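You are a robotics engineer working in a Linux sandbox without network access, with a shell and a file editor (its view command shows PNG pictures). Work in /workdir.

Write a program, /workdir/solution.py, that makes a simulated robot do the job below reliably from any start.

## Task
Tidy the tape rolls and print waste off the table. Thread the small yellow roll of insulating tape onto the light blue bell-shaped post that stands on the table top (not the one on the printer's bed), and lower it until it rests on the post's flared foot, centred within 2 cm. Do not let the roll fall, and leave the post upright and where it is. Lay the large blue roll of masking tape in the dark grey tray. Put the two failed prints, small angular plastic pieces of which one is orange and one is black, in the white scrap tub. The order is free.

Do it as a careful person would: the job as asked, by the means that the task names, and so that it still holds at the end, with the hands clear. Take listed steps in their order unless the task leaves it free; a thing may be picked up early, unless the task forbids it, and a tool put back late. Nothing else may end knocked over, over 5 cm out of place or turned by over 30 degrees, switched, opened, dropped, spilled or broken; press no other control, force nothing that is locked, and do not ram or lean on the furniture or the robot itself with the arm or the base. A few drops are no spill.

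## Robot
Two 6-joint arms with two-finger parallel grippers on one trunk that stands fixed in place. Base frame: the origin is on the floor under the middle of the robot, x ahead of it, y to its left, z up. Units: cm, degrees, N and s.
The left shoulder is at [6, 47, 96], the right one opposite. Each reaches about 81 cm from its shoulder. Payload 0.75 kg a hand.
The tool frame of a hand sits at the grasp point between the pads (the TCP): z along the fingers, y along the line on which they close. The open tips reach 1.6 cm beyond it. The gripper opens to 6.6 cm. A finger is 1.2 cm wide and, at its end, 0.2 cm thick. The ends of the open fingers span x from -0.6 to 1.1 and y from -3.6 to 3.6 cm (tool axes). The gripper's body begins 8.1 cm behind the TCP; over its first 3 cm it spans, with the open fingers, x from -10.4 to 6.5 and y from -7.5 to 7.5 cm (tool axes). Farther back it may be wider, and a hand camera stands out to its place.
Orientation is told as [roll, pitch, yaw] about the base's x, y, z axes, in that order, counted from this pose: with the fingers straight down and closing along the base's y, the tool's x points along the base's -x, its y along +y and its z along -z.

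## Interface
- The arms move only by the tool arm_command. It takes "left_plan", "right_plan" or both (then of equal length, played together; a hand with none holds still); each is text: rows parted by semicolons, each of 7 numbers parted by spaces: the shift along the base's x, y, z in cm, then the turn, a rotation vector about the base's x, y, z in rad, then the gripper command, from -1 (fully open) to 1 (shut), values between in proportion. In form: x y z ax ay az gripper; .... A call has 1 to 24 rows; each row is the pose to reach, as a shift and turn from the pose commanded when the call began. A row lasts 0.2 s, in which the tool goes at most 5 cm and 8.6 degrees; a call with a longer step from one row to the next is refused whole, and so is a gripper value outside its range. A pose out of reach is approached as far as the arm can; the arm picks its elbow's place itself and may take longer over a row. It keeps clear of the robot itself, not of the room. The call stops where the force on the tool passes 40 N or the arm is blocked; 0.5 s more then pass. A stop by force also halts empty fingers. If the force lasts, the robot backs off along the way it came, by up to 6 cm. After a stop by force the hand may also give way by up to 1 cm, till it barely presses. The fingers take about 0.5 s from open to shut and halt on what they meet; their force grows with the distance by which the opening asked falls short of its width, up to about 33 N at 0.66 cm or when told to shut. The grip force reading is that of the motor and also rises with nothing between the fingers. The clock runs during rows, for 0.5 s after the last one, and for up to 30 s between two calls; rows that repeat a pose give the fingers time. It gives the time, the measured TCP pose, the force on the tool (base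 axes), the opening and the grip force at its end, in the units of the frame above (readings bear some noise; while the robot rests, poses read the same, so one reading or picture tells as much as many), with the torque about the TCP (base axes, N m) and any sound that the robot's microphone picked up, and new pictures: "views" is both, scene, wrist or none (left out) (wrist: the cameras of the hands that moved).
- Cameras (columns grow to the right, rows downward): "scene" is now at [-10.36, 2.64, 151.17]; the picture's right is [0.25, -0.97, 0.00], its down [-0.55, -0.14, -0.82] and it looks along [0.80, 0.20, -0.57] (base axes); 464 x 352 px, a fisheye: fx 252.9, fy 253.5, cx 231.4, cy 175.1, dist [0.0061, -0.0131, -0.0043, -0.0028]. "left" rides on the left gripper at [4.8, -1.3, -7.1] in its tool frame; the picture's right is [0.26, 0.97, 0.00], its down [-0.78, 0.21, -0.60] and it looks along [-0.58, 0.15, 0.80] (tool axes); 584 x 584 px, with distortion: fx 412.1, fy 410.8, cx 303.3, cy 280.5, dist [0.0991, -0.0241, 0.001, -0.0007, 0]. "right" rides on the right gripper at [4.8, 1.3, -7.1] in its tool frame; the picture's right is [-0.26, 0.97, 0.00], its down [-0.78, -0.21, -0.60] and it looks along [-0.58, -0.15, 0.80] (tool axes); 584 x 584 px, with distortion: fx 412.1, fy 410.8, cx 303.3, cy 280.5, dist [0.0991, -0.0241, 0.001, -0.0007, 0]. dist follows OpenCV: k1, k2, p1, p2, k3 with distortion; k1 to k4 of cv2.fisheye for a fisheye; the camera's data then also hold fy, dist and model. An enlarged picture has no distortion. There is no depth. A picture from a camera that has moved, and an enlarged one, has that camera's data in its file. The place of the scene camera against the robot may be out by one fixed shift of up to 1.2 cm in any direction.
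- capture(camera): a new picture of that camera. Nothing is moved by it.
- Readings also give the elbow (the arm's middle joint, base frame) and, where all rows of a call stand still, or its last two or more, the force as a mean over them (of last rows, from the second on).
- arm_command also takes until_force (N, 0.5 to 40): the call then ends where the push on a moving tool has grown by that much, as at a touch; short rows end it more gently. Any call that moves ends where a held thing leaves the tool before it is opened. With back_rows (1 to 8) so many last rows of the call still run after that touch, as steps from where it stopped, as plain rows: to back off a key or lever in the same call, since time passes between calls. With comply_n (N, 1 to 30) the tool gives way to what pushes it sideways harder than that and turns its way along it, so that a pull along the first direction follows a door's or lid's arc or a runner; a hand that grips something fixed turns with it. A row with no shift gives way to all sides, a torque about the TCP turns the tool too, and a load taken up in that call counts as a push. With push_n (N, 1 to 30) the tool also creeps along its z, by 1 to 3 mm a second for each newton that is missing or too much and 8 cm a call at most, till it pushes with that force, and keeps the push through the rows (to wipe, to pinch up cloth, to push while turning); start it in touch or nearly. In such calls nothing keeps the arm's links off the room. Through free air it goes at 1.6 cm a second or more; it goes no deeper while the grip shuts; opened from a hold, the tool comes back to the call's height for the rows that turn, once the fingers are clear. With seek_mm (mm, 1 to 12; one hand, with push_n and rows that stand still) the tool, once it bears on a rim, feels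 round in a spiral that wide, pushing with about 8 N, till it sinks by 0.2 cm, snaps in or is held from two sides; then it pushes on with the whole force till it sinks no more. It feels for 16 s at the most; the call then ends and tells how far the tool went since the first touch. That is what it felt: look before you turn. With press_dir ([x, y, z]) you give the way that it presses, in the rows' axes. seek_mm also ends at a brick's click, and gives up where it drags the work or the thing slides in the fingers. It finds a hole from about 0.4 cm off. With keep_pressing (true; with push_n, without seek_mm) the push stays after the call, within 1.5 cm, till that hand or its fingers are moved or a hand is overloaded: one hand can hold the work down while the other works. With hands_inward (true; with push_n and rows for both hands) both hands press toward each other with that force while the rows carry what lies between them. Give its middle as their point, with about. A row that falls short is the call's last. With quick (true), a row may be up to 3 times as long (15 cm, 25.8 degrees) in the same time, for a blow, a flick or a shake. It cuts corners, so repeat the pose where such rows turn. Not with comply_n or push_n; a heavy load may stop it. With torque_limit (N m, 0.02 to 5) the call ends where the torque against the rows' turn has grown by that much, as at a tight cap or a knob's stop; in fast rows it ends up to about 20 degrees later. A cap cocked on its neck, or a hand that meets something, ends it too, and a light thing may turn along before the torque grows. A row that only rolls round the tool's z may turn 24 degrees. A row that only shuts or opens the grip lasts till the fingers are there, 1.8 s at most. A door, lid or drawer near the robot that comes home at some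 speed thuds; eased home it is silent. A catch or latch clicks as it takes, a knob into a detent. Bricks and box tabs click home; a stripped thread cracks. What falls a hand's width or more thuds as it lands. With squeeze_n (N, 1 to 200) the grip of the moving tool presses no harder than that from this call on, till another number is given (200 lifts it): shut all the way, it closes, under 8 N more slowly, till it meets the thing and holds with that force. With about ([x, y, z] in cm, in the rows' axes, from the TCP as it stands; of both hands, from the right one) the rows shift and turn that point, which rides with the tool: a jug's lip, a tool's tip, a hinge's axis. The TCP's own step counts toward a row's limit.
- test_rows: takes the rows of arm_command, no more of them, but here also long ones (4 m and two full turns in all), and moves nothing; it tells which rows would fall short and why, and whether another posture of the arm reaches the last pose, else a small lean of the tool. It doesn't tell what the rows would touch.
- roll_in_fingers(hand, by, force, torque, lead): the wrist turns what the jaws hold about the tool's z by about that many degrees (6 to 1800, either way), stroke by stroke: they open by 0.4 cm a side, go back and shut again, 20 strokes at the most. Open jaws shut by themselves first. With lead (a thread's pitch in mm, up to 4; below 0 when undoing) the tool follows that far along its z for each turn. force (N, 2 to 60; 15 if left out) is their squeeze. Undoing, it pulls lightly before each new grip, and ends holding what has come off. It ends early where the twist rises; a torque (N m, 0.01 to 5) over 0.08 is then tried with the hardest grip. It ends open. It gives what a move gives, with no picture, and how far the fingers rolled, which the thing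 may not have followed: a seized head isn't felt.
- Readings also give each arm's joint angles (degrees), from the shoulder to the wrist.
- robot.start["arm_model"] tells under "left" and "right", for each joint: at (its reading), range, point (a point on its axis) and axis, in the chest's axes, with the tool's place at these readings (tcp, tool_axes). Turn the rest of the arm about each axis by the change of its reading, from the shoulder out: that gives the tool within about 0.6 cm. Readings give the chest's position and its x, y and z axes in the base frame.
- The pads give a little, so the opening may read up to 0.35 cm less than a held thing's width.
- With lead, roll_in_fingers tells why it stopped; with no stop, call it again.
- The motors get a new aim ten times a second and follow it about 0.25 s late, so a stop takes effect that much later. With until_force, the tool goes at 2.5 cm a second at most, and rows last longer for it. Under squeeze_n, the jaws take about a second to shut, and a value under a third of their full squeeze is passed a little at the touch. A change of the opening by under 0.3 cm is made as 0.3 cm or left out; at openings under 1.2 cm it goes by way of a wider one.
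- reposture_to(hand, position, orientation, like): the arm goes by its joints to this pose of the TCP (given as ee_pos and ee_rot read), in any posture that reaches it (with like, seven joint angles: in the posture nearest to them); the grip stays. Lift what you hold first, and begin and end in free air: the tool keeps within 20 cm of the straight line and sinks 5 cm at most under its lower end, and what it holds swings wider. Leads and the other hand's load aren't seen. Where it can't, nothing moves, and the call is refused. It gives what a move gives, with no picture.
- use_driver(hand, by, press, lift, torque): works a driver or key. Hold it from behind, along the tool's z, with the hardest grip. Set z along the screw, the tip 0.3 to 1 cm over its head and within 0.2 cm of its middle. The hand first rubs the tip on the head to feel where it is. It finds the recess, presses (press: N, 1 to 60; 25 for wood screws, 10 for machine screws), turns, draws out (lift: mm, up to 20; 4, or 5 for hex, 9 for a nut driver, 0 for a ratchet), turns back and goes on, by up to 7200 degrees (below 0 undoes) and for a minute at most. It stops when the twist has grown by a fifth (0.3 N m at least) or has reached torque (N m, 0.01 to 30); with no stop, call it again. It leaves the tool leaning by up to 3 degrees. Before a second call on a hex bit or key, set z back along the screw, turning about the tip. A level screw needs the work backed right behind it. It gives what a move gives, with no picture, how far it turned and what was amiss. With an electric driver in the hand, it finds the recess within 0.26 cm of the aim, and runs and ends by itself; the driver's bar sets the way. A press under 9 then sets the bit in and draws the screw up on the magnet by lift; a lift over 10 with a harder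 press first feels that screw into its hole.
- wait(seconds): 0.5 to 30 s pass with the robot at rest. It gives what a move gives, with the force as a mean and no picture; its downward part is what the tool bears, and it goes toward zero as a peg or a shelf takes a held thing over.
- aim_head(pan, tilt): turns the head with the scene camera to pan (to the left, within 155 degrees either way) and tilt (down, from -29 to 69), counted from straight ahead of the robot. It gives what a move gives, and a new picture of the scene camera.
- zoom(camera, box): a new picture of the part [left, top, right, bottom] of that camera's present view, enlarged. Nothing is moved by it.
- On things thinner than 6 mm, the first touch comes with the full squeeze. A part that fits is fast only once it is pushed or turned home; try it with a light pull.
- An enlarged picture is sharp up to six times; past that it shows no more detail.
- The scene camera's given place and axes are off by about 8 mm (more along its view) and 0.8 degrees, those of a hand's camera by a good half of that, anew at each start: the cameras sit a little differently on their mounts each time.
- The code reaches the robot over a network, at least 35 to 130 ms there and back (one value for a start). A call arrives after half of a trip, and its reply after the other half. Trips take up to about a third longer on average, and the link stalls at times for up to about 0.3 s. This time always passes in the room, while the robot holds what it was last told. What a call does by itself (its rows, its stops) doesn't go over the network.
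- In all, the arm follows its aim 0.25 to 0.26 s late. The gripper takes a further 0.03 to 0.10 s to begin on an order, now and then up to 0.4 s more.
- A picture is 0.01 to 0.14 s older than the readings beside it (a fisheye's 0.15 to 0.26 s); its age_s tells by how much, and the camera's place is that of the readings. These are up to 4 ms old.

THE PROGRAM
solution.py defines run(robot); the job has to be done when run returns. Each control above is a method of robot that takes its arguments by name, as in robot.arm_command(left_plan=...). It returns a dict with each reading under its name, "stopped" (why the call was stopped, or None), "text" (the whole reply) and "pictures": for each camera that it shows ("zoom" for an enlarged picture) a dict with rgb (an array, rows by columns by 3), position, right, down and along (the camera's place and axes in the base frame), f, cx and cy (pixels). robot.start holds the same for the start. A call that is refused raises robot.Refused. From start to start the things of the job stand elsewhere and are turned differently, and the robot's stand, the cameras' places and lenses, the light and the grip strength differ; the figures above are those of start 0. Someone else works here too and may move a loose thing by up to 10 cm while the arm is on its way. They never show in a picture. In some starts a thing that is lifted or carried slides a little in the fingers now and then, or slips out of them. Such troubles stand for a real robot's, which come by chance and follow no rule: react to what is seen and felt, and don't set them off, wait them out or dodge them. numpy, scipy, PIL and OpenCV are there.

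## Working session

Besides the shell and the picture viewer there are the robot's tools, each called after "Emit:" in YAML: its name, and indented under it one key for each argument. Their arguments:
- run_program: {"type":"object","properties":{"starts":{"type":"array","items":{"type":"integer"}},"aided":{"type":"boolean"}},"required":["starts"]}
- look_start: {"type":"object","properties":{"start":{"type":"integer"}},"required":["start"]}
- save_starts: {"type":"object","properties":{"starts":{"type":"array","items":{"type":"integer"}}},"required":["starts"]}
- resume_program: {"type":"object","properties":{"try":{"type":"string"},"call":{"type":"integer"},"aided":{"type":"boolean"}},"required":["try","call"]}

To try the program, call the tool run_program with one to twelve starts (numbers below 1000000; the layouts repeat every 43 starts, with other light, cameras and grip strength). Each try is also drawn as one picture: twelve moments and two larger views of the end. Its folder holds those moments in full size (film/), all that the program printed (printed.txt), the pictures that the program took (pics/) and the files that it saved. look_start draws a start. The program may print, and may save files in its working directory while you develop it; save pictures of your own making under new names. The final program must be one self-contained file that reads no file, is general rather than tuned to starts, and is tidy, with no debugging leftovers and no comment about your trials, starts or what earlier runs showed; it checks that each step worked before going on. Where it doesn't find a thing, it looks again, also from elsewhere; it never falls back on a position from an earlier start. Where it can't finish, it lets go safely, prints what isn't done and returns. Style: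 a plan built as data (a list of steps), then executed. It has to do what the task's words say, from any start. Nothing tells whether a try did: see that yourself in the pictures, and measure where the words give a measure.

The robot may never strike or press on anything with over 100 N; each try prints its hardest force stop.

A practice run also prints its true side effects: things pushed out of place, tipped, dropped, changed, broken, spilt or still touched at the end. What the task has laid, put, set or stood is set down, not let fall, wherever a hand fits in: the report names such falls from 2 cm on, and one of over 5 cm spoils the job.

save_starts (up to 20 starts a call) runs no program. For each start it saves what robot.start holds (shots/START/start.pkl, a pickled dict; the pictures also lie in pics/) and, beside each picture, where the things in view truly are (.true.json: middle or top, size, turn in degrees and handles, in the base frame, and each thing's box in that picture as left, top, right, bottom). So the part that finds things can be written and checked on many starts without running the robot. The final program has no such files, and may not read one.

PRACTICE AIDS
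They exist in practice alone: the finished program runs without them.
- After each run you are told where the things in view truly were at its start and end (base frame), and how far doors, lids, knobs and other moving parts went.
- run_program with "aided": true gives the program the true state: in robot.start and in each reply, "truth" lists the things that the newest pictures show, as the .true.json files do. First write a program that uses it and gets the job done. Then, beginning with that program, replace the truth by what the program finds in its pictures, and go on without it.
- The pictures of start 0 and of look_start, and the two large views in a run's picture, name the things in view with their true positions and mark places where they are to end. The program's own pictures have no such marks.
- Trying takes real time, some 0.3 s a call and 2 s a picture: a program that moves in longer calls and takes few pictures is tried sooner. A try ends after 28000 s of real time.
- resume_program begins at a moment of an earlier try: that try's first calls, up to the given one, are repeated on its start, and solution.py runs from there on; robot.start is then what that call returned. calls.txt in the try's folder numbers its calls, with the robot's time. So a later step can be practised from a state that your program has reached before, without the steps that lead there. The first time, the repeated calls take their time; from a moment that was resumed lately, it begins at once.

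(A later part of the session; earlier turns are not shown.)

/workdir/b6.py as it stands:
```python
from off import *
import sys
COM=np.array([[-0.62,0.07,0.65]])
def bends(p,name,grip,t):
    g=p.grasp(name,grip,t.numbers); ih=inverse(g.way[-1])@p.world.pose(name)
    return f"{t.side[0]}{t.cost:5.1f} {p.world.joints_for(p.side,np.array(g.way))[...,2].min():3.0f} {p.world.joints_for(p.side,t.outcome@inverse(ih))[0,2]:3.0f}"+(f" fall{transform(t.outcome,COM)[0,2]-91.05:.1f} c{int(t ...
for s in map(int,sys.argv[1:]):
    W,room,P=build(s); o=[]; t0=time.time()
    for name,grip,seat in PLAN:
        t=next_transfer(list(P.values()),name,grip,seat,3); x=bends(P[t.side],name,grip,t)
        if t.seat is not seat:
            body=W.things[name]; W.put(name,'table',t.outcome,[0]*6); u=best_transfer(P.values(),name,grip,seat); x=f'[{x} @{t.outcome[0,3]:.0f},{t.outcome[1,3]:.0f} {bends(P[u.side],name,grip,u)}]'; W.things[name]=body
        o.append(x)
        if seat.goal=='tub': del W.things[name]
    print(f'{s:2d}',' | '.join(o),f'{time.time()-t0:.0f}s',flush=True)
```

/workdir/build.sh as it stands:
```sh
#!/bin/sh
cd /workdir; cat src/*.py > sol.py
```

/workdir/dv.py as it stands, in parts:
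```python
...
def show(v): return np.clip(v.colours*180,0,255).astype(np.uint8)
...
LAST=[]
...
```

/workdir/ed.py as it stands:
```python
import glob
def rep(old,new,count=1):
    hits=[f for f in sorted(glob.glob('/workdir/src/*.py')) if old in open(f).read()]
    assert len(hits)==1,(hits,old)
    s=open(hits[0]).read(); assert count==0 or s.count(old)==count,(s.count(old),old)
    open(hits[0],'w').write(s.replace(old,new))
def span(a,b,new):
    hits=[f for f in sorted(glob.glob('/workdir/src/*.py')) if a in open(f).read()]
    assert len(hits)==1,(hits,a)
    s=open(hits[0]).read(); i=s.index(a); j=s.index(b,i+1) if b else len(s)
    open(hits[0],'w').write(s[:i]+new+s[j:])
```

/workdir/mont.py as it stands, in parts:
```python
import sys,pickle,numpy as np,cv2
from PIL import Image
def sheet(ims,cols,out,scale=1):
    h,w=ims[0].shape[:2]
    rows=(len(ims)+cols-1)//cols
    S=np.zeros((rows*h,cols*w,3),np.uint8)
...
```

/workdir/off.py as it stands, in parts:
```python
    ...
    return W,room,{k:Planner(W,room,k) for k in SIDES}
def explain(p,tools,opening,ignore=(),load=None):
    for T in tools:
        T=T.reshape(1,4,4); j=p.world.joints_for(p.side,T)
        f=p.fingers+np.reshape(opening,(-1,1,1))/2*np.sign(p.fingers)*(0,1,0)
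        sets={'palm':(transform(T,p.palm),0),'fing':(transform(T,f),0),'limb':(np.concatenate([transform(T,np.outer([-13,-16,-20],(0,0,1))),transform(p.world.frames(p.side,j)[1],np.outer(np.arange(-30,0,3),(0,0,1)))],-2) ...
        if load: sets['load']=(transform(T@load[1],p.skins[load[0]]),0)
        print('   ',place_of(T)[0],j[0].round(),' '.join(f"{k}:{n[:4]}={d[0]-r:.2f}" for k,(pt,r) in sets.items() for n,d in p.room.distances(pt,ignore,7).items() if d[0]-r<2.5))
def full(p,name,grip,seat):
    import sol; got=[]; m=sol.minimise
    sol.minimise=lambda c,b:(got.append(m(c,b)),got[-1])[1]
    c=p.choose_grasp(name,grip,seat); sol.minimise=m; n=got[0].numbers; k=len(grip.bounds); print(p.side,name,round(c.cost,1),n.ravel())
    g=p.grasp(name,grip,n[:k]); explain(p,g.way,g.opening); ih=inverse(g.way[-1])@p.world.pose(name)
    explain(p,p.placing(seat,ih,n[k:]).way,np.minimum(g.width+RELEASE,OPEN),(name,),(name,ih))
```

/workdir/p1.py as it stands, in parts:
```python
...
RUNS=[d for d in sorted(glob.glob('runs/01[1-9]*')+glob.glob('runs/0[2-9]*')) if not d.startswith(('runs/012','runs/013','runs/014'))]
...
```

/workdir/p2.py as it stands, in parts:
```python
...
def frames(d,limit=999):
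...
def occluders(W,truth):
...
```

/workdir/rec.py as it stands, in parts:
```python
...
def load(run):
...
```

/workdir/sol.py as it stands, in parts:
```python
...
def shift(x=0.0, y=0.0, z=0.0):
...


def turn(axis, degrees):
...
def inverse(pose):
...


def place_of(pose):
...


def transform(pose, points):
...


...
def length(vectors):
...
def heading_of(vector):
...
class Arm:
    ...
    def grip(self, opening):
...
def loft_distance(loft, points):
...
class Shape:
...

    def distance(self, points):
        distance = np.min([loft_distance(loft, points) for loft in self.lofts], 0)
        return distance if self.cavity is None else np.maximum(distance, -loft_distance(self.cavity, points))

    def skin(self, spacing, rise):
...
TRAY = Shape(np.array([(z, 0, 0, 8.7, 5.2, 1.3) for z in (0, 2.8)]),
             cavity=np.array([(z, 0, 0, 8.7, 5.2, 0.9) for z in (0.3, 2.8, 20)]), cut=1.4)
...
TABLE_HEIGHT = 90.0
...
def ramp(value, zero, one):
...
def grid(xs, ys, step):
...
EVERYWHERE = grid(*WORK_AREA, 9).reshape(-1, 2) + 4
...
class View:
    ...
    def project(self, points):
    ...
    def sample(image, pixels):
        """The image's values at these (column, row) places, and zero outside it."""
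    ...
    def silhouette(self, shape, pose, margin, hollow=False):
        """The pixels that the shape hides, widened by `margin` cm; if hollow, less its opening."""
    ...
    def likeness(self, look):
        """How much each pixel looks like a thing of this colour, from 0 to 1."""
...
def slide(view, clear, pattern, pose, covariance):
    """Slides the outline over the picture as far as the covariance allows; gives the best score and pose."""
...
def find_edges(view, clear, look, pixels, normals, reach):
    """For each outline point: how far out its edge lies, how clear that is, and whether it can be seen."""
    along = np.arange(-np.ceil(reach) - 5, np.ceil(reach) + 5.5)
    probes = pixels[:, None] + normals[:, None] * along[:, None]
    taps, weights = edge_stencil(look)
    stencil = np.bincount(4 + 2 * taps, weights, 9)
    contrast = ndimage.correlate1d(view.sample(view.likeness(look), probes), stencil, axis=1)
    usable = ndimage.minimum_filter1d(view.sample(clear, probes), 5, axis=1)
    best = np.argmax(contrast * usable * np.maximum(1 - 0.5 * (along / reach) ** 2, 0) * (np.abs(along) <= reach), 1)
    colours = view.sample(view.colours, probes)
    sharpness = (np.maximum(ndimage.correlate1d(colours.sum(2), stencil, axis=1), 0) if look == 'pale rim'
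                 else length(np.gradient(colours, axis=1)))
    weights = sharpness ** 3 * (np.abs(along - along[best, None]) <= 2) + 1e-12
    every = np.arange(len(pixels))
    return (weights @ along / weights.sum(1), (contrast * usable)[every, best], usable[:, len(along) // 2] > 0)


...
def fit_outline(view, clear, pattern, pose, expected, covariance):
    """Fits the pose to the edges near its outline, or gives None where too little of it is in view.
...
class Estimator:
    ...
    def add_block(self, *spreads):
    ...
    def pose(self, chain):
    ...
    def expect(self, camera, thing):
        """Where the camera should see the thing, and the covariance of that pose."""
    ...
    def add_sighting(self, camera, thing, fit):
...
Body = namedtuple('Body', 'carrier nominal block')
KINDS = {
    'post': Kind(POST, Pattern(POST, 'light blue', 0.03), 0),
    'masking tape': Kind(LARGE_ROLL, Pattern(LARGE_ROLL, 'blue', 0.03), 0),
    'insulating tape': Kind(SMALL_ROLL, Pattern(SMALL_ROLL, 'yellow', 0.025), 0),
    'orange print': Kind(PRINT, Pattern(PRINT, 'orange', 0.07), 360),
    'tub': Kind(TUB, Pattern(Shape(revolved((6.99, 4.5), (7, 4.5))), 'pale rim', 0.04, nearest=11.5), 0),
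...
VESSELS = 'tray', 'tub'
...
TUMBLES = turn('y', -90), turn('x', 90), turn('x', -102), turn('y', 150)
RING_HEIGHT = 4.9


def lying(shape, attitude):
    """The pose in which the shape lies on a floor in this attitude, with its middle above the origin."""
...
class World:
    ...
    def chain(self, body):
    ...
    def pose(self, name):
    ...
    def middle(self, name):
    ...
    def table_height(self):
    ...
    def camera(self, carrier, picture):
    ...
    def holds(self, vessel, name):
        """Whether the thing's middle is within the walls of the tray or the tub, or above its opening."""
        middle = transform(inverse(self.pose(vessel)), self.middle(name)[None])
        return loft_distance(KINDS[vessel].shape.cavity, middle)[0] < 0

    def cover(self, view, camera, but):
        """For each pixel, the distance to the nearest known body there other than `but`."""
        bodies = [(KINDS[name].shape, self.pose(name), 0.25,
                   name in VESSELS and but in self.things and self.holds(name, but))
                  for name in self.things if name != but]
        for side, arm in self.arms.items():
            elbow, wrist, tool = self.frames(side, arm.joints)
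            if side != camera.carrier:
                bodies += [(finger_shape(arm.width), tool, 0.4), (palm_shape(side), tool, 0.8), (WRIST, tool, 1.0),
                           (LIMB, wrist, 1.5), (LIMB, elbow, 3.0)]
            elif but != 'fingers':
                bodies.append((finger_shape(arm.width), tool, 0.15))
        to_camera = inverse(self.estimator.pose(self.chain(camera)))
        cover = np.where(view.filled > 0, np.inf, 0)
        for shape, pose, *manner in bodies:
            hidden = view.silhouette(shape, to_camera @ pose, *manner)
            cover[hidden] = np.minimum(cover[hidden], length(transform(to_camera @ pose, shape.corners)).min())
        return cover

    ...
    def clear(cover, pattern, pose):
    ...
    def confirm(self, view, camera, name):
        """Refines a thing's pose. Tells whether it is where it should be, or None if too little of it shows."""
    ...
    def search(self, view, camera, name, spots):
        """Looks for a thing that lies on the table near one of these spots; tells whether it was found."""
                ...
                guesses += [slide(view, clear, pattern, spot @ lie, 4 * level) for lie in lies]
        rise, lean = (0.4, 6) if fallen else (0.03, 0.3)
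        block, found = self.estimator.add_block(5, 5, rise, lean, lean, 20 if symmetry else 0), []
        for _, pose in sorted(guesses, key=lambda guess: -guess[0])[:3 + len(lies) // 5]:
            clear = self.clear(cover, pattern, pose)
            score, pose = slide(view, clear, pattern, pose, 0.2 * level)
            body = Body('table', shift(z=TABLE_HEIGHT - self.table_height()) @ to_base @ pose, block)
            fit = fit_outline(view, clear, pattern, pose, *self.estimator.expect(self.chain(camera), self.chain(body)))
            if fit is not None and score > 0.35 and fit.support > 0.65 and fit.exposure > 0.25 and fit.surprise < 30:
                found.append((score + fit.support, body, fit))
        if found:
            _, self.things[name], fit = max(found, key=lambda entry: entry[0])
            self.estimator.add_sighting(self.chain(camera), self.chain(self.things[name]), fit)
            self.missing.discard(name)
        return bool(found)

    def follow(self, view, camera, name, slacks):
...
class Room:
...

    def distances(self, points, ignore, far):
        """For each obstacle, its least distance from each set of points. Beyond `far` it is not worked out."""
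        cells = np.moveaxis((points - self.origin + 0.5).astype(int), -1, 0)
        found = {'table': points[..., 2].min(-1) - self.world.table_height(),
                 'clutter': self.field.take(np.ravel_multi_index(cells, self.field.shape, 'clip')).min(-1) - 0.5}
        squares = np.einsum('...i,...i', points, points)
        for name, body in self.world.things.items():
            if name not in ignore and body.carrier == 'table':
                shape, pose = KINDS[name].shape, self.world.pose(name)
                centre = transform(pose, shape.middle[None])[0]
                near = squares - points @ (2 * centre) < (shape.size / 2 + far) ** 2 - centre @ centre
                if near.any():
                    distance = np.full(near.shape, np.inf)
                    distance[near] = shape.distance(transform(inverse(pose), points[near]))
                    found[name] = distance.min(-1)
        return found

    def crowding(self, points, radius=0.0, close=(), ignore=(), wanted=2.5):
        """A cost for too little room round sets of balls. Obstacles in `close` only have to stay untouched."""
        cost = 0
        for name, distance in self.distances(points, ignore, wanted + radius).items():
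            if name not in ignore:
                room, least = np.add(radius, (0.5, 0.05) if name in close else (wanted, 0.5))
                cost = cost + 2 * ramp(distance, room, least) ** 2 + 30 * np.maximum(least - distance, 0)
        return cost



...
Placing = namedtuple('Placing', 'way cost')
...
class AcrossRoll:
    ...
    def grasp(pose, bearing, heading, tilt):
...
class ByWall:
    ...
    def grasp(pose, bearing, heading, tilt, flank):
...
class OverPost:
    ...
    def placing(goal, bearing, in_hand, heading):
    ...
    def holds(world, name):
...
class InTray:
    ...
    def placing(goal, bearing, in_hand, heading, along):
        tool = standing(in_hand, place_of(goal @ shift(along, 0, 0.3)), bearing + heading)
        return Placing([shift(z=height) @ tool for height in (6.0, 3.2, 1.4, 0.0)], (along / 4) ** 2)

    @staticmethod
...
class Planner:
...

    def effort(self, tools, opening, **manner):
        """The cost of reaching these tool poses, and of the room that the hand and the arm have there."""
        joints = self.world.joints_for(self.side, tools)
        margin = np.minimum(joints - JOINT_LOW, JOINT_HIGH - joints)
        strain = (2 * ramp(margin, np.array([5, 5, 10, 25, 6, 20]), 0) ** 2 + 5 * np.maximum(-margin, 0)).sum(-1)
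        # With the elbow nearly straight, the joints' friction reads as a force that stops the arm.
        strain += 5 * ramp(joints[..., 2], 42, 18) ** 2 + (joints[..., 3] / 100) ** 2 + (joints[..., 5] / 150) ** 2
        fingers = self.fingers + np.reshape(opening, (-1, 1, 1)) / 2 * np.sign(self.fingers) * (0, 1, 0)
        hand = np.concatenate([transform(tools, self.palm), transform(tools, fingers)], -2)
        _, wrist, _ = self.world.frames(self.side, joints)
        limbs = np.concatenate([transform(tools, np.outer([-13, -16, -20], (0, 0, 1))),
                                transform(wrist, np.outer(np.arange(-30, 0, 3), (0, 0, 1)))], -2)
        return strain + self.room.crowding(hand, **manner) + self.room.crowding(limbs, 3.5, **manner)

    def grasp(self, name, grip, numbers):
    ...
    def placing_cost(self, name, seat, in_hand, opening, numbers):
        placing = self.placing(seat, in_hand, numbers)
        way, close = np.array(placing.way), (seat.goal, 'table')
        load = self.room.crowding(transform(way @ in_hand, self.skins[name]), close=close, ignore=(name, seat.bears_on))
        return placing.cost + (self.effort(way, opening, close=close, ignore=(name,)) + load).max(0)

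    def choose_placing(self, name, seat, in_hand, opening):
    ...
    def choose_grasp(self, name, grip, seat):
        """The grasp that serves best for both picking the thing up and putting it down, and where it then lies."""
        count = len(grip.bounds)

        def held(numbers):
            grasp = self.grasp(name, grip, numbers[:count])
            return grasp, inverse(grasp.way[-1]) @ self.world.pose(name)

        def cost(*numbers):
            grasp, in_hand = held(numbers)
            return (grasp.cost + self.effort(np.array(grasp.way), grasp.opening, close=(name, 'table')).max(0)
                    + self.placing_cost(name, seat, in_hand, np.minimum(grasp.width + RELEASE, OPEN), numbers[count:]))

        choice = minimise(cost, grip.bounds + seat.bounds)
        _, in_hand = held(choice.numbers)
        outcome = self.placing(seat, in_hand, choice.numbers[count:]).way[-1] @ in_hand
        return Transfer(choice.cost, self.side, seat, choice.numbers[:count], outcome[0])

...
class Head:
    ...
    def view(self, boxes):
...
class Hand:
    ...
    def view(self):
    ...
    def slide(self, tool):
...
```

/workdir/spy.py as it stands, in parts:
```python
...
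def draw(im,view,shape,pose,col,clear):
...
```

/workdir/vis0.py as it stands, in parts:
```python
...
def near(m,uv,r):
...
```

View /workdir/v/a.png

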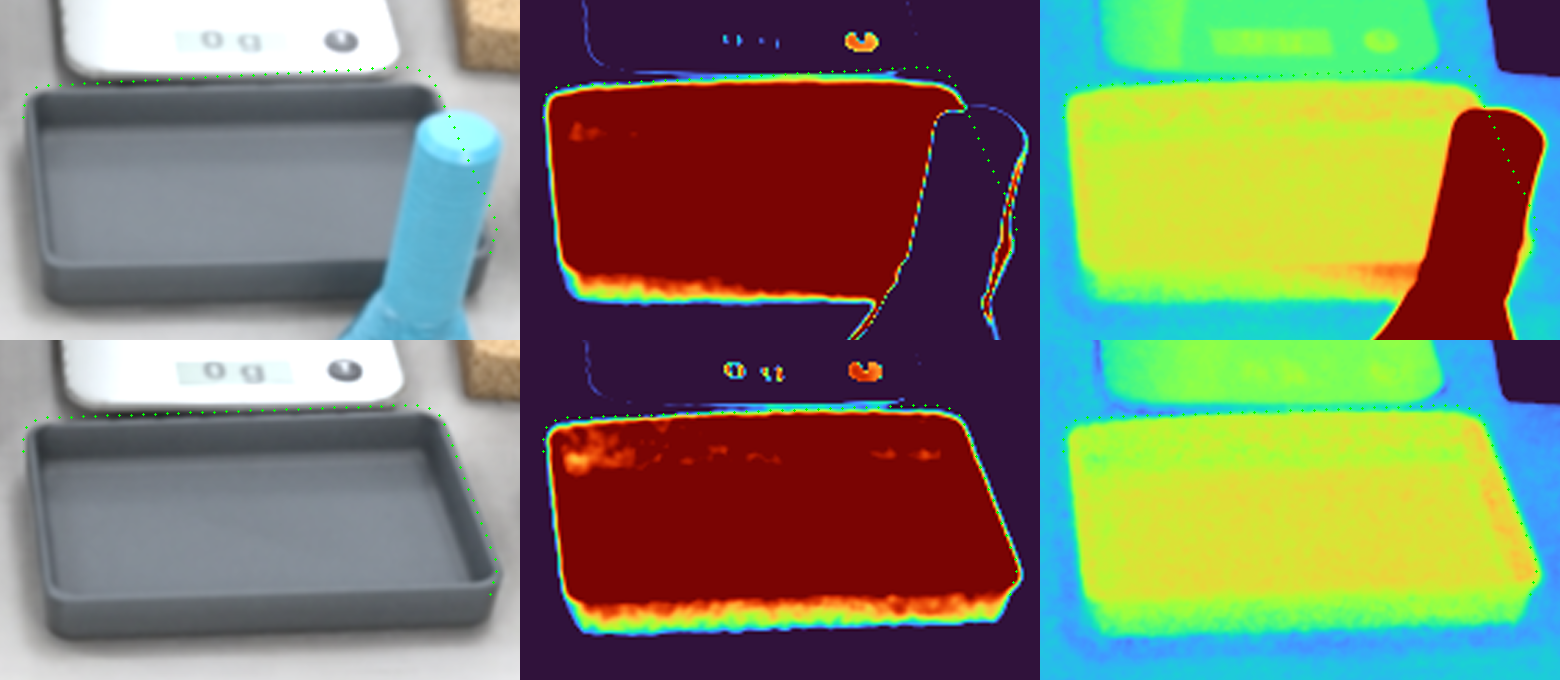

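```bash
cd /workdir && python - <<'E'
from ed import *
rep("""    sharpness = (np.maximum(ndimage.correlate1d(colours.sum(2), stencil, axis=1), 0) if look == 'pale rim'
                 else length(np.gradient(colours, axis=1)))
""","""    if look == 'pale rim':
        sharpness = np.maximum(ndimage.correlate1d(colours.sum(2), stencil, axis=1), 0)
    elif look == 'blue-grey':
        sharpness = np.maximum(np.gradient(colours[..., 0] / (colours[..., 2] + 0.01), axis=1), 0)
    else:
        sharpness = length(np.gradient(colours, axis=1))
""")
E
./build.sh; time python p2.py
```

```text
011_start46 True 0.92 [ 0.35  0.16 -0.  ] -1.0 | n4 no0 sup 0.98 1.00 [ 0.09 -0.02 -0.01] 0.6
011_start48 True 0.96 [ 0.44  0.   -0.  ] 0.0 | n4 no0 sup 0.94 0.99 [ 0.12  0.04 -0.  ] 0.6
011_start52 True 1.00 [-0.19  0.12 -0.  ] -0.1 | n5 no0 sup 1.00 1.00 [-0.08  0.14 -0.01] -0.2
011_start57 True 1.00 [ 0.    0.05 -0.  ] 0.5 | n4 no0 sup 1.00 1.00 [ 0.02 -0.03 -0.02] 0.6
011_start58 True 0.97 [-0.08  0.   -0.  ] 0.2 | n4 no0 sup 0.82 0.99 [-0.29 -0.02 -0.01] 0.2
011_start59 True 0.96 [ 0.25  0.08 -0.  ] -0.4 | n3 no0 sup 1.00 1.00 [ 0.06  0.01 -0.02] -1.0
011_start69 True 1.00 [ 0.26  0.02 -0.  ] -0.1 | n5 no0 sup 0.87 1.00 [ 0.18 -0.02 -0.  ] 0.7
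011_start77 True 1.00 [ 0.16  0.15 -0.  ] 0.6 | n5 no0 sup 0.94 0.98 [ 0.23  0.   -0.02] 0.8
011_start81 True 1.00 [ 0.32 -0.02 -0.  ] 0.2 | n4 no0 sup 0.92 0.99 [ 0.25 -0.16 -0.01] 0.7
011_start83 True 0.94 [ 0.37  0.12 -0.  ] 0.1 | n4 no0 sup 0.97 0.99 [ 0.2   0.13 -0.  ] -0.0
015_start44 True 0.96 [ 0.11 -0.14 -0.  ] 0.0 | n28 no0 sup 0.78 1.00 [ 0.06 -0.05 -0.03] 0.3
016_start218 True 0.87 [ 0.59  0.09 -0.  ] -1.4 | n16 no0 sup 0.82 0.96 [ 2.62 -0.01 -0.  ] 8.1
016_start230 True 0.94 [-0.2  -0.13 -0.  ] 0.2 | n6 no0 sup 0.88 0.98 [-0.51 -0.   -0.  ] -0.1
016_start231 True 1.00 [ 0.1   0.13 -0.  ] -0.5 | n44 no0 sup 1.00 1.00 [-0.02  0.05 -0.04] -0.6
016_start249 True 1.00 [ 0.34  0.04 -0.  ] 1.1 | n34 no0 sup 0.94 1.00 [ 0.25 -0.03 -0.02] 0.7
0
real	0m49.177s
user	1m14.009s
sys	0m0.493s
```

```bash
cd /workdir && python - <<'E'
from ed import *
rep("""    elif look == 'blue-grey':
        sharpness = np.maximum(np.gradient(colours[..., 0] / (colours[..., 2] + 0.01), axis=1), 0)
    else:
        sharpness = length(np.gradient(colours, axis=1))
""","""    else:
        sharpness = length(np.gradient(colours, axis=1)) * (np.maximum(contrast, 0) if look == 'blue-grey' else 1)
""")
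E
./build.sh; python p2.py | cut -c1-120
```

```text
011_start46 True 1.00 [ 0.2  0.1 -0. ] 0.6 | n4 no0 sup 0.98 0.99 [-0.01  0.08 -0.01] 0.2
011_start48 True 1.00 [ 0.19  0.07 -0.  ] -0.5 | n4 no0 sup 0.97 0.99 [-0.05  0.12 -0.  ] -0.3
011_start52 True 1.00 [-0.23  0.11 -0.  ] -0.0 | n5 no0 sup 0.98 1.00 [-0.15  0.1  -0.01] -0.0
011_start57 True 1.00 [-0.01  0.07 -0.  ] 0.4 | n4 no0 sup 1.00 1.00 [ 0.01 -0.02 -0.02] 0.5
011_start58 True 1.00 [-0.06 -0.05 -0.  ] -0.4 | n4 no0 sup 1.00 1.00 [-0.3  -0.05 -0.01] -0.1
011_start59 True 1.00 [ 0.05  0.11 -0.  ] -0.4 | n3 no0 sup 0.98 1.00 [-0.02  0.06 -0.01] -0.8
011_start69 True 1.00 [ 0.12  0.07 -0.  ] -0.2 | n5 no0 sup 0.87 0.96 [-0.11  0.17 -0.01] 0.3
011_start77 True 1.00 [ 0.14  0.17 -0.  ] 0.1 | n5 no0 sup 0.96 1.00 [ 0.07 -0.01 -0.02] 0.4
011_start81 True 1.00 [ 0.18  0.   -0.  ] 0.1 | n4 no0 sup 0.97 0.99 [ 0.15 -0.07 -0.01] 0.5
011_start83 True 0.90 [ 0.28  0.11 -0.  ] 0.6 | n4 no0 sup 0.98 1.00 [-0.    0.15 -0.01] -0.2
015_start44 True 0.99 [ 0.08 -0.08 -0.  ] 0.3 | n28 no0 sup 0.78 1.00 [ 0.   -0.04 -0.01] 0.3
016_start218 True 0.87 [ 0.8  -0.21 -0.  ] 3.2 | n16 no0 sup 0.77 0.85 [ 2.59 -0.21  0.01] 10.1
016_start230 True 1.00 [-0.15 -0.13 -0.  ] -0.2 | n6 no0 sup 0.91 0.95 [-0.5  -0.05 -0.  ] 0.1
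016_start231 True 1.00 [-0.07  0.12 -0.  ] -0.5 | n42 no0 sup 0.97 1.00 [-0.12  0.04 -0.03] -0.6
016_start249 True 0.98 [ 0.18  0.04 -0.  ] 0.4 | n34 no0 sup 0.94 1.00 [ 0.14 -0.06 -0.03] 0.4
0
```

```bash
cd /workdir && cat > p4.py <<'E'
from p2 import *
d='runs/016_start218'; first=True
for i,W,v,cam,truth,prints in frames(d,290):
    occluders(W,truth); W.estimator.time+=1
    if cam.carrier!='head' and W.arms[cam.carrier].width>6.5: W.confirm(v,cam,'fingers')
    for n in ('post','tub','tray'):
        LAST.clear(); ok=W.search(v,cam,n,EVERYWHERE) if first else W.confirm(v,cam,n)
    first=False
    e=lambda n:W.middle(n)-truth[n]['centre']
    if ok is not None and (i<70 or i%7==0): print(i,cam.carrier,ok,f'{LAST[-1][4].support:.2f}',e('tray')-e('post'),f"{(heading_of(W.pose('tray')[:3,0])-truth['tray']['yaw']+90)%180-90:.1f}",truth['tub']['centre'])
E
python p4.py
```

```text
6 head True 0.86 [ 0.76 -0.26 -0.  ] 2.8 [58.0, -32.0, 93.5]
10 right True 1.00 [ 0.3  -0.07  0.  ] 1.3 [58.0, -32.0, 93.5]
12 right True 1.00 [ 0.22 -0.05 -0.  ] 0.7 [58.0, -32.0, 93.5]
13 head True 0.83 [ 0.22 -0.   -0.  ] 0.4 [58.0, -32.0, 93.5]
17 head True 0.87 [ 0.39 -0.09 -0.  ] 1.1 [58.0, -32.0, 93.5]
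21 right True 0.98 [ 0.2  -0.02 -0.  ] 0.6 [58.0, -32.0, 93.5]
32 head True 0.86 [0.18 0.   0.  ] 0.4 [58.0, -32.0, 93.5]
50 head True 0.87 [ 0.31 -0.06  0.01] 1.0 [58.0, -32.0, 93.5]
65 head True 0.84 [ 0.28 -0.03  0.  ] 0.8 [58.0, -32.0, 93.5]
98 head True 0.84 [ 0.34 -0.05  0.  ] 0.9 [58.1, -32.0, 93.5]
203 head True 0.79 [ 0.26 -0.09  0.  ] 0.3 [63.2, -31.9, 93.5]
210 left True 1.00 [ 0.26 -0.08  0.  ] 0.2 [63.2, -31.9, 93.5]
273 right True 1.00 [-0.02 -0.05 -0.01] -0.1 [63.2, -31.9, 93.5]
287 right True 1.00 [-0.01 -0.04 -0.  ] -0.1 [63.2, -31.9, 93.5]
```

```bash
cd /workdir && cat > p5.py <<'E'
from p2 import *
def cands(W,view,camera,name,spots,fallen,near):
    shape,pattern,symmetry=KINDS[name]; self=W
    cover,to_base=self.cover(view,camera,name),self.estimator.pose(self.chain(camera))
    to_camera,level=inverse(to_base),np.zeros((6,6)); level[:3,:3]=to_camera[:3,:2]@to_camera[:3,:2].T
    alike=cv2.dilate(view.likeness(pattern.look),np.ones((7,7),np.uint8)); patch=grid((-6,6.1),(-6,6.1),0.75).reshape(-1,2)
    lies=[turn('z',yaw)@lying(shape,a) for yaw in range(0,360,15) for a in (np.eye(4),)+(TUMBLES if fallen else ())]
    guesses=[]
    for x,y in spots:
        spot=to_camera@shift(x,y,self.table_height()); clear=self.clear(cover,pattern,spot)
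        pixels=view.project(transform(spot,np.c_[patch,np.full(len(patch),pattern.shape.middle[2])]))
        if (view.sample(alike,pixels)*view.sample(clear,pixels)).max()>0.5: guesses+=[slide(view,clear,pattern,spot@lie,4*level) for lie in lies]
    rise,lean=(0.4,6) if fallen else (0.03,0.3); block=self.estimator.add_block(5,5,rise,lean,lean,20); out=[]
    guesses=sorted(guesses,key=lambda g:-g[0])
    for flag in (True,False):
        best=None
        for _,pose in [g for g in guesses if near(transform(to_base@g[1],shape.middle[None])[0])==flag][:3+len(lies)//5]:
            clear=self.clear(cover,pattern,pose); score,pose=slide(view,clear,pattern,pose,0.2*level)
            body=Body('table',shift(z=TABLE_HEIGHT-self.table_height())@to_base@pose,block)
            fit=sol.fit_outline(view,clear,pattern,pose,*self.estimator.expect(self.chain(camera),self.chain(body)))
            if fit is not None and score>0.35 and fit.support>0.55 and fit.exposure>0.25 and fit.surprise<30 and (best is None or score+fit.support>best[0]): best=(score+fit.support,score,fit,clear)
        if best:
            _,score,fit,clear=best; core=view.silhouette(shape,fit.pose,0); wide=view.silhouette(shape,fit.pose,1.5)&~view.silhouette(shape,fit.pose,0.4)&(clear>0); core&=clear>0
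            u=view.project(transform(fit.pose,shape.middle[None]))[0]; im=show(view); draw(im,view,shape,fit.pose,(0,255,0)); s=length(place_of(fit.pose))/view.focal*10
            im=cv2.warpAffine(im,np.array([[s,0,50-s*u[0]],[0,s,50-s*u[1]]]),(100,100))
            out.append(dict(name=name,true=flag,fallen=fallen,cam=camera.carrier,score=score,sup=fit.support,exp=fit.exposure,sur=fit.surprise,inner=view.likeness(pattern.look)[core].mean(),ring=view.likeness(pattern.look)[wide].mean(),hsv=np.median(view.hsv[core],0),at=place_of(to_base@fit.pose),dist=length(place_of(fit.pose)),im=im))
    return out
res=[]
for d in RUNS[int(sys.argv[1])::2]:
    first=True; k=0
    for i,W,v,cam,truth,prints in frames(d,60):
        occluders(W,truth); W.estimator.time+=1
        if cam.carrier!='head' and W.arms[cam.carrier].width>6.5: W.confirm(v,cam,'fingers')
        for n in ('post','tub','tray'): W.search(v,cam,n,EVERYWHERE) if first else W.confirm(v,cam,n)
        if first: P0=[t['centre'] for t in prints]
        P=[t['centre'] for t in prints]+P0
        if (first or cam.carrier!='head') and k<9 and min(a.width for a in W.arms.values())>6.5:
            k+=1
            for name in ('orange print','black print'):
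                for fallen in (False,True) if first or k%3==0 else (False,):
                    for r in cands(W,v,cam,name,EVERYWHERE,fallen,lambda c:any(length(c[:2]-p[:2])<3.5 for p in P)): res.append(dict(r,run=d[14:],i=i))
        first=False
pickle.dump(res,open(f'/tmp/c{sys.argv[1]}.pkl','wb'))
E
export OMP_NUM_THREADS=1 OPENBLAS_NUM_THREADS=1; time (python p5.py 0 & python p5.py 1; wait)
```

```text
real	7m33.194s
user	13m49.119s
sys	0m3.572s
```

```bash
cd /workdir && cat > p6.py <<'E'
import pickle,numpy as np,cv2
from mont import sheet
np.set_printoptions(precision=2,suppress=True,linewidth=200)
R=pickle.load(open('/tmp/c0.pkl','rb'))+pickle.load(open('/tmp/c1.pkl','rb'))
ims=[]
for name in ('orange print','black print'):
  for true in (True,False):
    rs=[r for r in R if r['name']==name and r['true']==true]
    print(name,true,len(rs))
    for k in ('score','sup','exp','inner','ring','dist'): print('   ',k,np.percentile([r[k] for r in rs],[0,5,25,50,75,95,100]))
    for j,k in enumerate('hsv'): print('   ',k,np.percentile([r['hsv'][j] for r in rs],[0,5,25,50,75,95,100]))
    rs.sort(key=lambda r:(r['sup']+r['score'])*(1 if true else -1))
    for r in (rs+[None]*24)[:24]:
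        im=np.zeros((130,130,3),np.uint8)
        if r:
            im[30:,:100]=r['im']; cv2.putText(im,f"{r['run']}:{r['i']}{'F'*r['fallen']} {r['at'][0]:.0f},{r['at'][1]:.0f}",(0,11),0,0.38,(255,255,0),1); cv2.putText(im,f"{r['score']:.2f} {r['sup']:.2f} {r['inner']:.2f} {r['ring']:.2f}",(0,25),0,0.36,(255,255,255),1)
        ims.append(im)
sheet(ims,12,'v/a.png')
E
python p6.py
```

```text
orange print True 83
    score [0.37 0.45 0.88 0.91 0.93 0.96 0.96]
    sup [0.56 0.84 0.97 0.99 1.   1.   1.  ]
    exp [0.27 0.44 1.   1.   1.   1.   1.  ]
    inner [0.48 0.76 0.93 0.96 0.98 0.99 0.99]
    ring [0.   0.   0.   0.   0.   0.   0.04]
    dist [14.31 20.2  28.45 30.46 79.99 83.08 91.57]
    h [18.53 21.31 22.18 23.03 23.82 24.8  29.61]
    s [0.21 0.49 0.62 0.65 0.69 0.76 0.81]
    v [0.65 0.92 1.   1.15 1.22 1.29 1.33]
orange print False 108
    score [0.35 0.37 0.42 0.47 0.52 0.62 0.97]
    sup [0.56 0.58 0.67 0.72 0.8  0.95 1.  ]
    exp [0.36 0.54 0.65 0.96 1.   1.   1.  ]
    inner [0.29 0.48 0.57 0.65 0.7  0.94 0.98]
    ring [0.   0.   0.16 0.21 0.29 0.37 0.48]
    dist [ 20.36  34.34  42.01  51.54  79.61 105.32 109.75]
    h [20.69 23.55 30.86 31.47 31.89 32.71 33.74]
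    s [0.07 0.41 0.46 0.48 0.49 0.71 0.75]
    v [0.42 0.5  0.58 0.63 0.74 1.1  1.29]
black print True 73
    score [0.39 0.51 0.7  0.86 0.89 0.92 0.95]
    sup [0.7  0.87 0.97 0.98 0.99 1.   1.  ]
    exp [0.28 0.34 0.68 1.   1.   1.   1.  ]
    inner [0.5  0.68 0.87 0.92 0.94 0.97 0.98]
    ring [0.   0.   0.   0.   0.   0.01 0.05]
    dist [14.38 22.62 27.25 31.89 78.71 89.46 93.39]
    h [ 31.73 194.64 209.79 214.84 218.55 221.7  222.9 ]
    s [0.03 0.03 0.04 0.06 0.07 0.09 0.1 ]
    v [0.22 0.25 0.34 0.47 0.53 0.68 0.76]
black print False 124
    score [0.36 0.4  0.48 0.52 0.57 0.69 0.87]
    sup [0.55 0.56 0.63 0.72 0.83 0.95 1.  ]
    exp [0.26 0.34 0.43 0.57 0.85 1.   1.  ]
    inner [0.26 0.38 0.62 0.79 0.89 0.99 1.  ]
    ring [0.   0.02 0.11 0.18 0.29 0.48 0.64]
    dist [ 16.68  31.82  38.84  50.96  74.57 101.39 113.48]
    h [ 20.27  30.89  43.23  78.   209.13 239.06 296.84]
    s [0.01 0.01 0.02 0.04 0.06 0.1  0.23]
    v [0.06 0.19 0.35 0.44 0.52 0.8  1.41]
```

View /workdir/v/a.png

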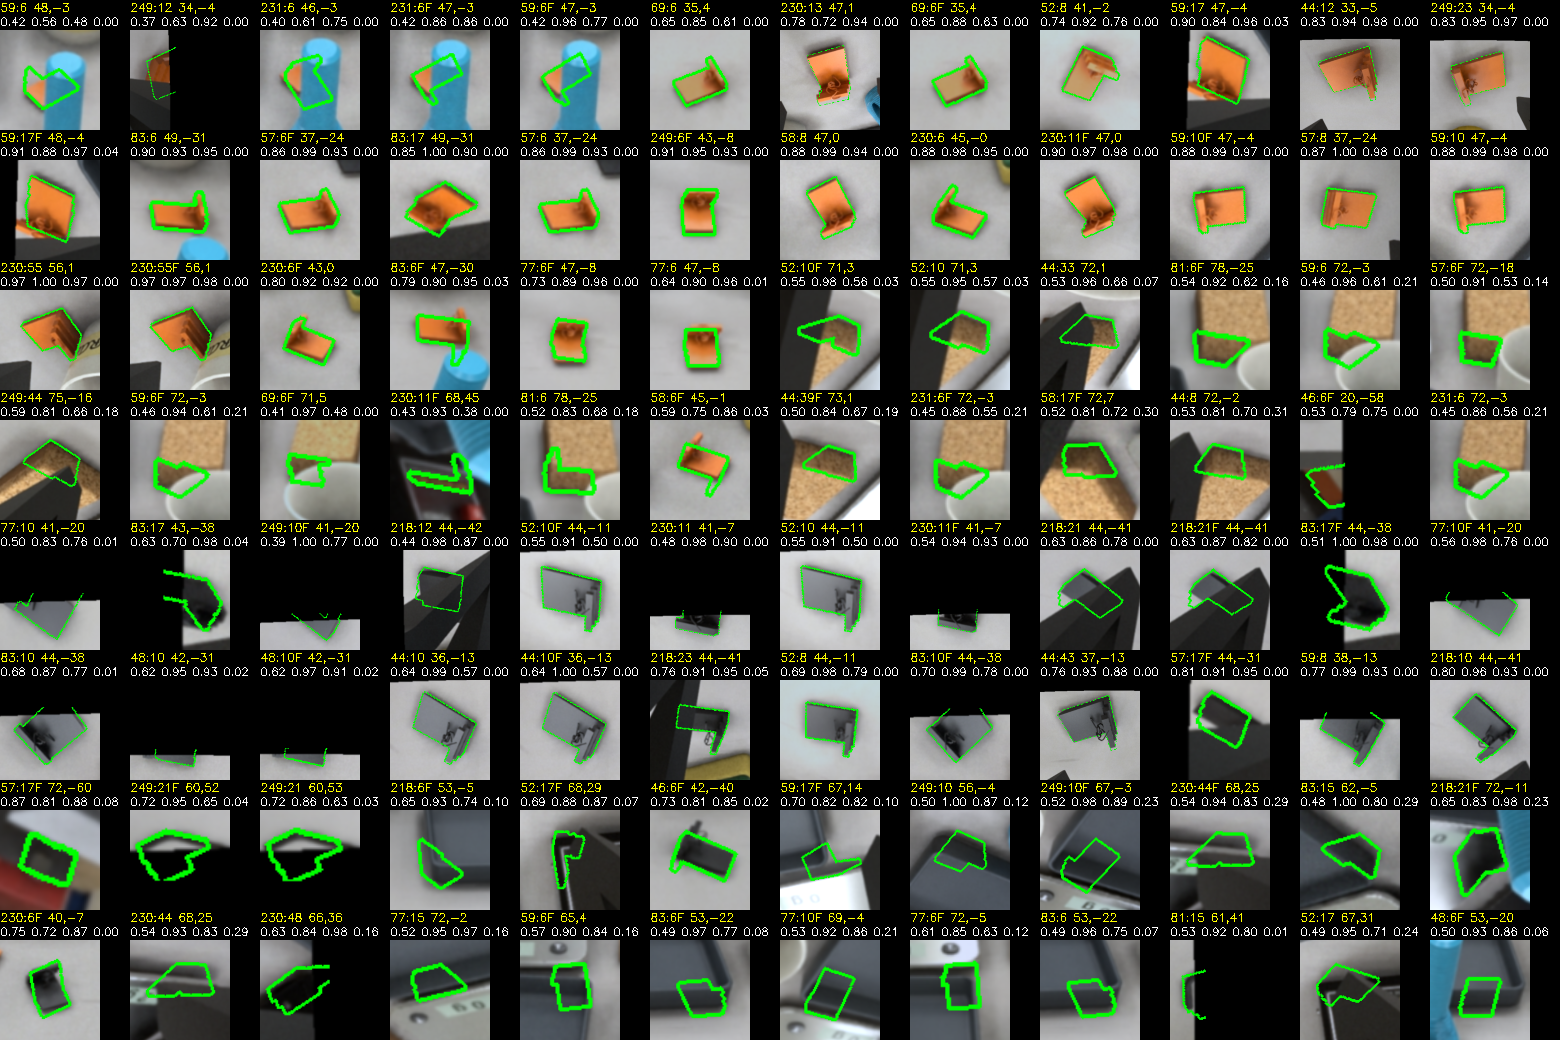

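```bash
cd /workdir && cat > p6b.py <<'E'
import pickle,numpy as np
R=pickle.load(open('/tmp/c0.pkl','rb'))+pickle.load(open('/tmp/c1.pkl','rb'))
q=lambda r:r['score']+r['sup']+0.5*r['exp']-4*r['ring']
mis=lambda r:r['name']=='orange print' and r['hsv'][0]<27 and r['hsv'][2]>0.9 or (r['run'],r['i']) in (('46',6),('230',6)) and r['at'][0]<45
for true in (True,False):
    rs=sorted([r for r in R if r['true']==true and (true or not mis(r))],key=lambda r:q(r)*(1 if true else -1))
    if true: rs=[r for r in rs if r['exp']>0.7]
    for r in rs[:12]: print(true,r['name'][:3],r['run'],r['i'],'F'*r['fallen'],r['at'].round(),f"q {q(r):.2f}  {r['score']:.2f} {r['sup']:.2f} {r['exp']:.2f} ring {r['ring']:.2f} in {r['inner']:.2f} d {r['dist']:.0f}")
E
python p6b.py
```

```text
True bla 83 10  [ 44. -38.  90.] q 1.87  0.68 0.87 0.71 ring 0.01 in 0.77 d 27
True bla 52 10 F [ 44. -11.  90.] q 1.96  0.55 0.91 1.00 ring 0.00 in 0.50 d 29
True bla 52 10  [ 44. -11.  90.] q 1.96  0.55 0.91 1.00 ring 0.00 in 0.50 d 29
True ora 69 6  [35.  4. 90.] q 2.00  0.65 0.85 1.00 ring 0.00 in 0.61 d 73
True ora 230 13  [47.  1. 90.] q 2.00  0.78 0.72 1.00 ring 0.00 in 0.94 d 14
True ora 69 6 F [35.  4. 90.] q 2.02  0.65 0.88 1.00 ring 0.00 in 0.63 d 73
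True ora 59 17  [47. -4. 90.] q 2.02  0.90 0.84 0.83 ring 0.03 in 0.96 d 34
True ora 59 17 F [48. -4. 91.] q 2.03  0.91 0.88 0.77 ring 0.04 in 0.97 d 34
True bla 44 10  [ 36. -13.  90.] q 2.14  0.64 0.99 1.00 ring 0.00 in 0.57 d 24
True bla 44 10 F [ 36. -13.  90.] q 2.14  0.64 1.00 1.00 ring 0.00 in 0.57 d 24
True ora 52 8  [41. -2. 90.] q 2.16  0.74 0.92 1.00 ring 0.00 in 0.76 d 30
True bla 52 8  [ 44. -11.  90.] q 2.17  0.69 0.98 1.00 ring 0.00 in 0.79 d 29
False ora 230 55  [56.  1. 90.] q 2.38  0.97 1.00 0.81 ring 0.00 in 0.97 d 29
False ora 230 55 F [56.  1. 90.] q 2.35  0.97 0.97 0.82 ring 0.00 in 0.98 d 29
False bla 57 17 F [ 72. -60.  92.] q 1.85  0.87 0.81 1.00 ring 0.08 in 0.88 d 81
False bla 249 21 F [60. 52. 90.] q 1.78  0.72 0.95 0.51 ring 0.04 in 0.65 d 72
False bla 249 21  [60. 53. 90.] q 1.74  0.72 0.86 0.52 ring 0.03 in 0.63 d 73
False ora 52 10 F [71.  3. 90.] q 1.69  0.55 0.98 0.55 ring 0.03 in 0.56 d 50
False ora 230 11 F [68. 45. 92.] q 1.68  0.43 0.93 0.65 ring 0.00 in 0.38 d 66
False bla 46 10 F [ 43. -40.  92.] q 1.66  0.55 0.70 1.00 ring 0.02 in 0.91 d 30
False ora 52 10  [71.  3. 90.] q 1.65  0.55 0.95 0.55 ring 0.03 in 0.57 d 49
False ora 69 6 F [71.  5. 92.] q 1.63  0.41 0.97 0.54 ring 0.00 in 0.48 d 99
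False ora 249 6 F [ 63. -45.  93.] q 1.61  0.52 0.70 1.00 ring 0.03 in 0.29 d 103
False bla 81 15  [61. 41. 90.] q 1.59  0.53 0.92 0.36 ring 0.01 in 0.80 d 39
```

```bash
cd /workdir
python - <<'E'
from ed import *
# search
rep("""            if fit is not None and score > 0.35 and fit.support > 0.65 and fit.exposure > 0.25 and fit.surprise < 30:
                found.append((score + fit.support, body, fit))
        if found:
            _, self.things[name], fit = max(found, key=lambda entry: entry[0])
            self.estimator.add_sighting(self.chain(camera), self.chain(self.things[name]), fit)
            self.missing.discard(name)
        return bool(found)
""","""            if fit is not None and fit.surprise < 30:
                beside = clear & view.silhouette(shape, fit.pose, 1.5) & ~view.silhouette(shape, fit.pose, 0.4)
                spill = np.sum(view.likeness(pattern.look) * beside) / max(beside.sum(), 1)
                found.append((score + fit.support + 0.5 * fit.exposure - 4 * spill, body, fit))
        merit, body, fit = max(found, key=lambda entry: entry[0], default=(0, None, None))
        if merit > CONVINCING:
            self.things[name] = body
            self.estimator.add_sighting(self.chain(camera), self.chain(body), fit)
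            self.missing.discard(name)
        return merit > CONVINCING
""")
rep("RING_HEIGHT = 4.9\n","RING_HEIGHT = 4.9\nCONVINCING = 1.85\n")
# room
rep('''    def distance(self, points):
        distance = np.min([loft_distance(loft, points) for loft in self.lofts], 0)
        return distance if self.cavity is None else np.maximum(distance, -loft_distance(self.cavity, points))
''','''    def distance(self, points, solid):
        distance = np.min([loft_distance(loft, points) for loft in self.lofts], 0)
        return distance if solid or self.cavity is None else np.maximum(distance, -loft_distance(self.cavity, points))
''')
span("    def distances(self, points, ignore, far):","    def crowding",'''    def distances(self, points, ignore, into, far):
        """For each obstacle, its least distance from each set of points. Beyond `far` it is not worked out.

        The vessel `into` leaves room only within its walls and above its rim; the other one counts as solid.
        """
        cells = np.moveaxis((points - self.origin + 0.5).astype(int), -1, 0)
        found = {'table': points[..., 2].min(-1) - self.world.table_height(),
                 'clutter': self.field.take(np.ravel_multi_index(cells, self.field.shape, 'clip')).min(-1) - 0.5}
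        squares = np.einsum('...i,...i', points, points)
        for name, body in self.world.things.items():
            if name in ignore or body.carrier != 'table':
                continue
            shape, pose = KINDS[name].shape, self.world.pose(name)
            centre = transform(pose, shape.middle[None])[0]
            near = squares - points @ (2 * centre) < (shape.size / 2 + far) ** 2 - centre @ centre
            if name == into and name in VESSELS:
                local = transform(inverse(pose), points)
                found[name] = np.maximum(local[..., 2] - shape.high[2], -loft_distance(shape.cavity, local)).min(-1)
            elif near.any():
                distance = np.full(near.shape, np.inf)
                distance[near] = shape.distance(transform(inverse(pose), points[near]), name in VESSELS)
                found[name] = distance.min(-1)
        return found

''')
rep("close=(), ignore=(), wanted=2.5):","close=(), ignore=(), into=None, wanted=2.5):")
rep("self.distances(points, ignore, wanted + radius)","self.distances(points, ignore, into, wanted + radius)")
rep("def effort(self, tools, opening, **manner):","def effort(self, tools, opening, into=None, **manner):")
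rep("""        strain += 5 * ramp(joints[..., 2], 42, 18) ** 2 + (joints[..., 3] / 100) ** 2 + (joints[..., 5] / 150) ** 2
""","""        strain += 12 * ramp(joints[..., 2], 40, 22) ** 2 + (joints[..., 3] / 100) ** 2 + (joints[..., 5] / 150) ** 2
""")
rep("""        hand = np.concatenate([transform(tools, self.palm), transform(tools, fingers)], -2)
""","")
rep("""        return strain + self.room.crowding(hand, **manner) + self.room.crowding(limbs, 3.5, **manner)
""","""        hand = np.maximum(self.room.crowding(transform(tools, self.palm), **manner),
                          self.room.crowding(transform(tools, fingers), into=into, **manner))
        return strain + hand + self.room.crowding(limbs, 3.5, **manner)
""")
rep("""        way, close = np.array(placing.way), (seat.goal, 'table')
        load = self.room.crowding(transform(way @ in_hand, self.skins[name]), close=close, ignore=(name, seat.bears_on))
        return placing.cost + (self.effort(way, opening, close=close, ignore=(name,)) + load).max(0)
""","""        way, manner = np.array(placing.way), dict(close=(seat.goal, 'table'), into=seat.goal)
        load = self.room.crowding(transform(way @ in_hand, self.skins[name]), ignore=(name, seat.bears_on), **manner)
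        return placing.cost + (self.effort(way, opening, ignore=(name,), **manner) + load).max(0)
""")
rep("""        count = len(grip.bounds)

""","""        count = len(grip.bounds)
        vessel = 'tray' if self.world.holds('tray', name) else None

""")
rep("""            return (grasp.cost + self.effort(np.array(grasp.way), grasp.opening, close=(name, 'table')).max(0)
""","""            picking = self.effort(np.array(grasp.way), grasp.opening, vessel, close=(name, 'table', vessel))
            return (grasp.cost + picking.max(0)
""")
rep("""        middle = transform(inverse(self.pose(vessel)), self.middle(name)[None])
""","""        if vessel not in self.things or name not in self.things:
            return False
        middle = transform(inverse(self.pose(vessel)), self.middle(name)[None])
""")
rep("""        bodies = [(KINDS[name].shape, self.pose(name), 0.25,
                   name in VESSELS and but in self.things and self.holds(name, but))
""","""        bodies = [(KINDS[name].shape, self.pose(name), 0.25, name in VESSELS and self.holds(name, but))
""")
rep("""        return Placing([shift(z=height) @ tool for height in (6.0, 3.2, 1.4, 0.0)], (along / 4) ** 2)
""","""        hover = turn('z', bearing) @ shift(-2, 0, 6) @ turn('z', -bearing) @ tool
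        return Placing([hover] + [shift(z=height) @ tool for height in (3.2, 1.4, 0.0)], (along / 4) ** 2)
""")
E
./build.sh; sed -i 's/p.room.distances(pt,ignore,7)/p.room.distances(pt,ignore,into if k in("fing","load") else None,7)/; s/def explain(p,tools,opening,ignore=(),load=None)/def explain(p,tools,opening,ignore=(),load=None,into=None)/; s/(name,),(name,ih))/(name,),(name,ih),seat.goal)/' off.py
export OMP_NUM_THREADS=1 OPENBLAS_NUM_THREADS=1; (python b6.py 15 2 26 10 25 7 19 39 1 16 > /tmp/a.txt & python b6.py 3 5 8 34 38 14 18 > /tmp/b.txt; wait); cat /tmp/a.txt /tmp/b.txt
```

```text
15 [r  2.5  35  96 @29,-8 l  6.9  42  38 fall3.8 c0] | l  7.0  40  38 fall3.7 c0 | l  0.4 116  49 | l  1.0 112  70 33s
 2 r  8.5  78  38 fall4.2 c0 | r  8.9  39  38 fall4.2 c0 | l  1.0 119  42 | l  1.0 120  71 27s
26 l  5.4  39  39 fall3.3 c0 | l  7.8  36  40 fall3.8 c1 | l  0.4 113  42 | l  1.1  94  98 24s
10 r  9.5  35  39 fall4.3 c1 | r  7.5  64  38 fall4.0 c0 | l  0.6 114  42 | l  1.0 104  99 24s
25 r  8.2  76  38 fall4.1 c0 | r  7.9  73  38 fall4.0 c0 | l  0.6 111  42 | l  1.0 105  89 24s
 7 r  5.8  39  38 fall3.3 c0 | r  6.1  42  38 fall3.4 c0 | l  0.6 109  42 | l  1.0 110  75 24s
19 r  7.7  35  39 fall3.8 c1 | r  5.1  66  38 fall3.3 c0 | l  2.5 117  41 | l  3.7  36  67 25s
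39 r  6.5  47  38 fall3.6 c0 | r  6.6  83  38 fall3.7 c0 | l  0.6 114  42 | l  1.0  98 101 24s
 1 r  2.7  63  39 fall2.4 c0 | r  3.3  84  40 fall2.6 c0 | l  0.6 100  42 | l  1.0 107  91 10s
16 r  4.6  36  39 fall2.9 c0 | r  4.9  93  39 fall2.6 c0 | l  0.7 104  42 | l  1.1 111  63 26s
 3 r  0.3  95  47 fall0.8 c0 | r  2.0  88  44 fall2.1 c0 | [l  0.0  75  72 @30,8 r  0.8  48  42] | r  1.0  56  85 18s
 5 r  0.4  80  47 fall0.9 c0 | r  1.9  93  42 fall2.1 c0 | [l  0.0  80  73 @28,7 r  0.7  46  42] | r  1.0  88  77 18s
 8 r  3.1  85  39 fall2.5 c0 | r  3.7  87  39 fall2.6 c0 | [l  0.0  78  72 @30,8 r  2.1  68  41] | r  1.2  48  63 17s
34 r  1.8  47  39 fall1.9 c0 | r  2.7  91  39 fall2.3 c0 | l  7.3 107  35 | r  2.2  78  59 16s
38 r  0.9 100  40 fall1.3 c0 | r  2.4  89  41 fall2.3 c0 | [l  0.0  53  77 @28,8 r  2.3  69  41] | r  1.3  73  62 15s
14 r  1.1  98  39 fall1.4 c0 | r  2.9  68  40 fall2.1 c0 | [l  0.0  88  58 @35,5 r  0.6  40  42] | l  2.8  87  58 16s
18 r  1.9  98  39 fall1.7 c0 | r  2.7  92  40 fall2.3 c0 | l 16.9  84  32 | r  1.9  39 105 14s
```

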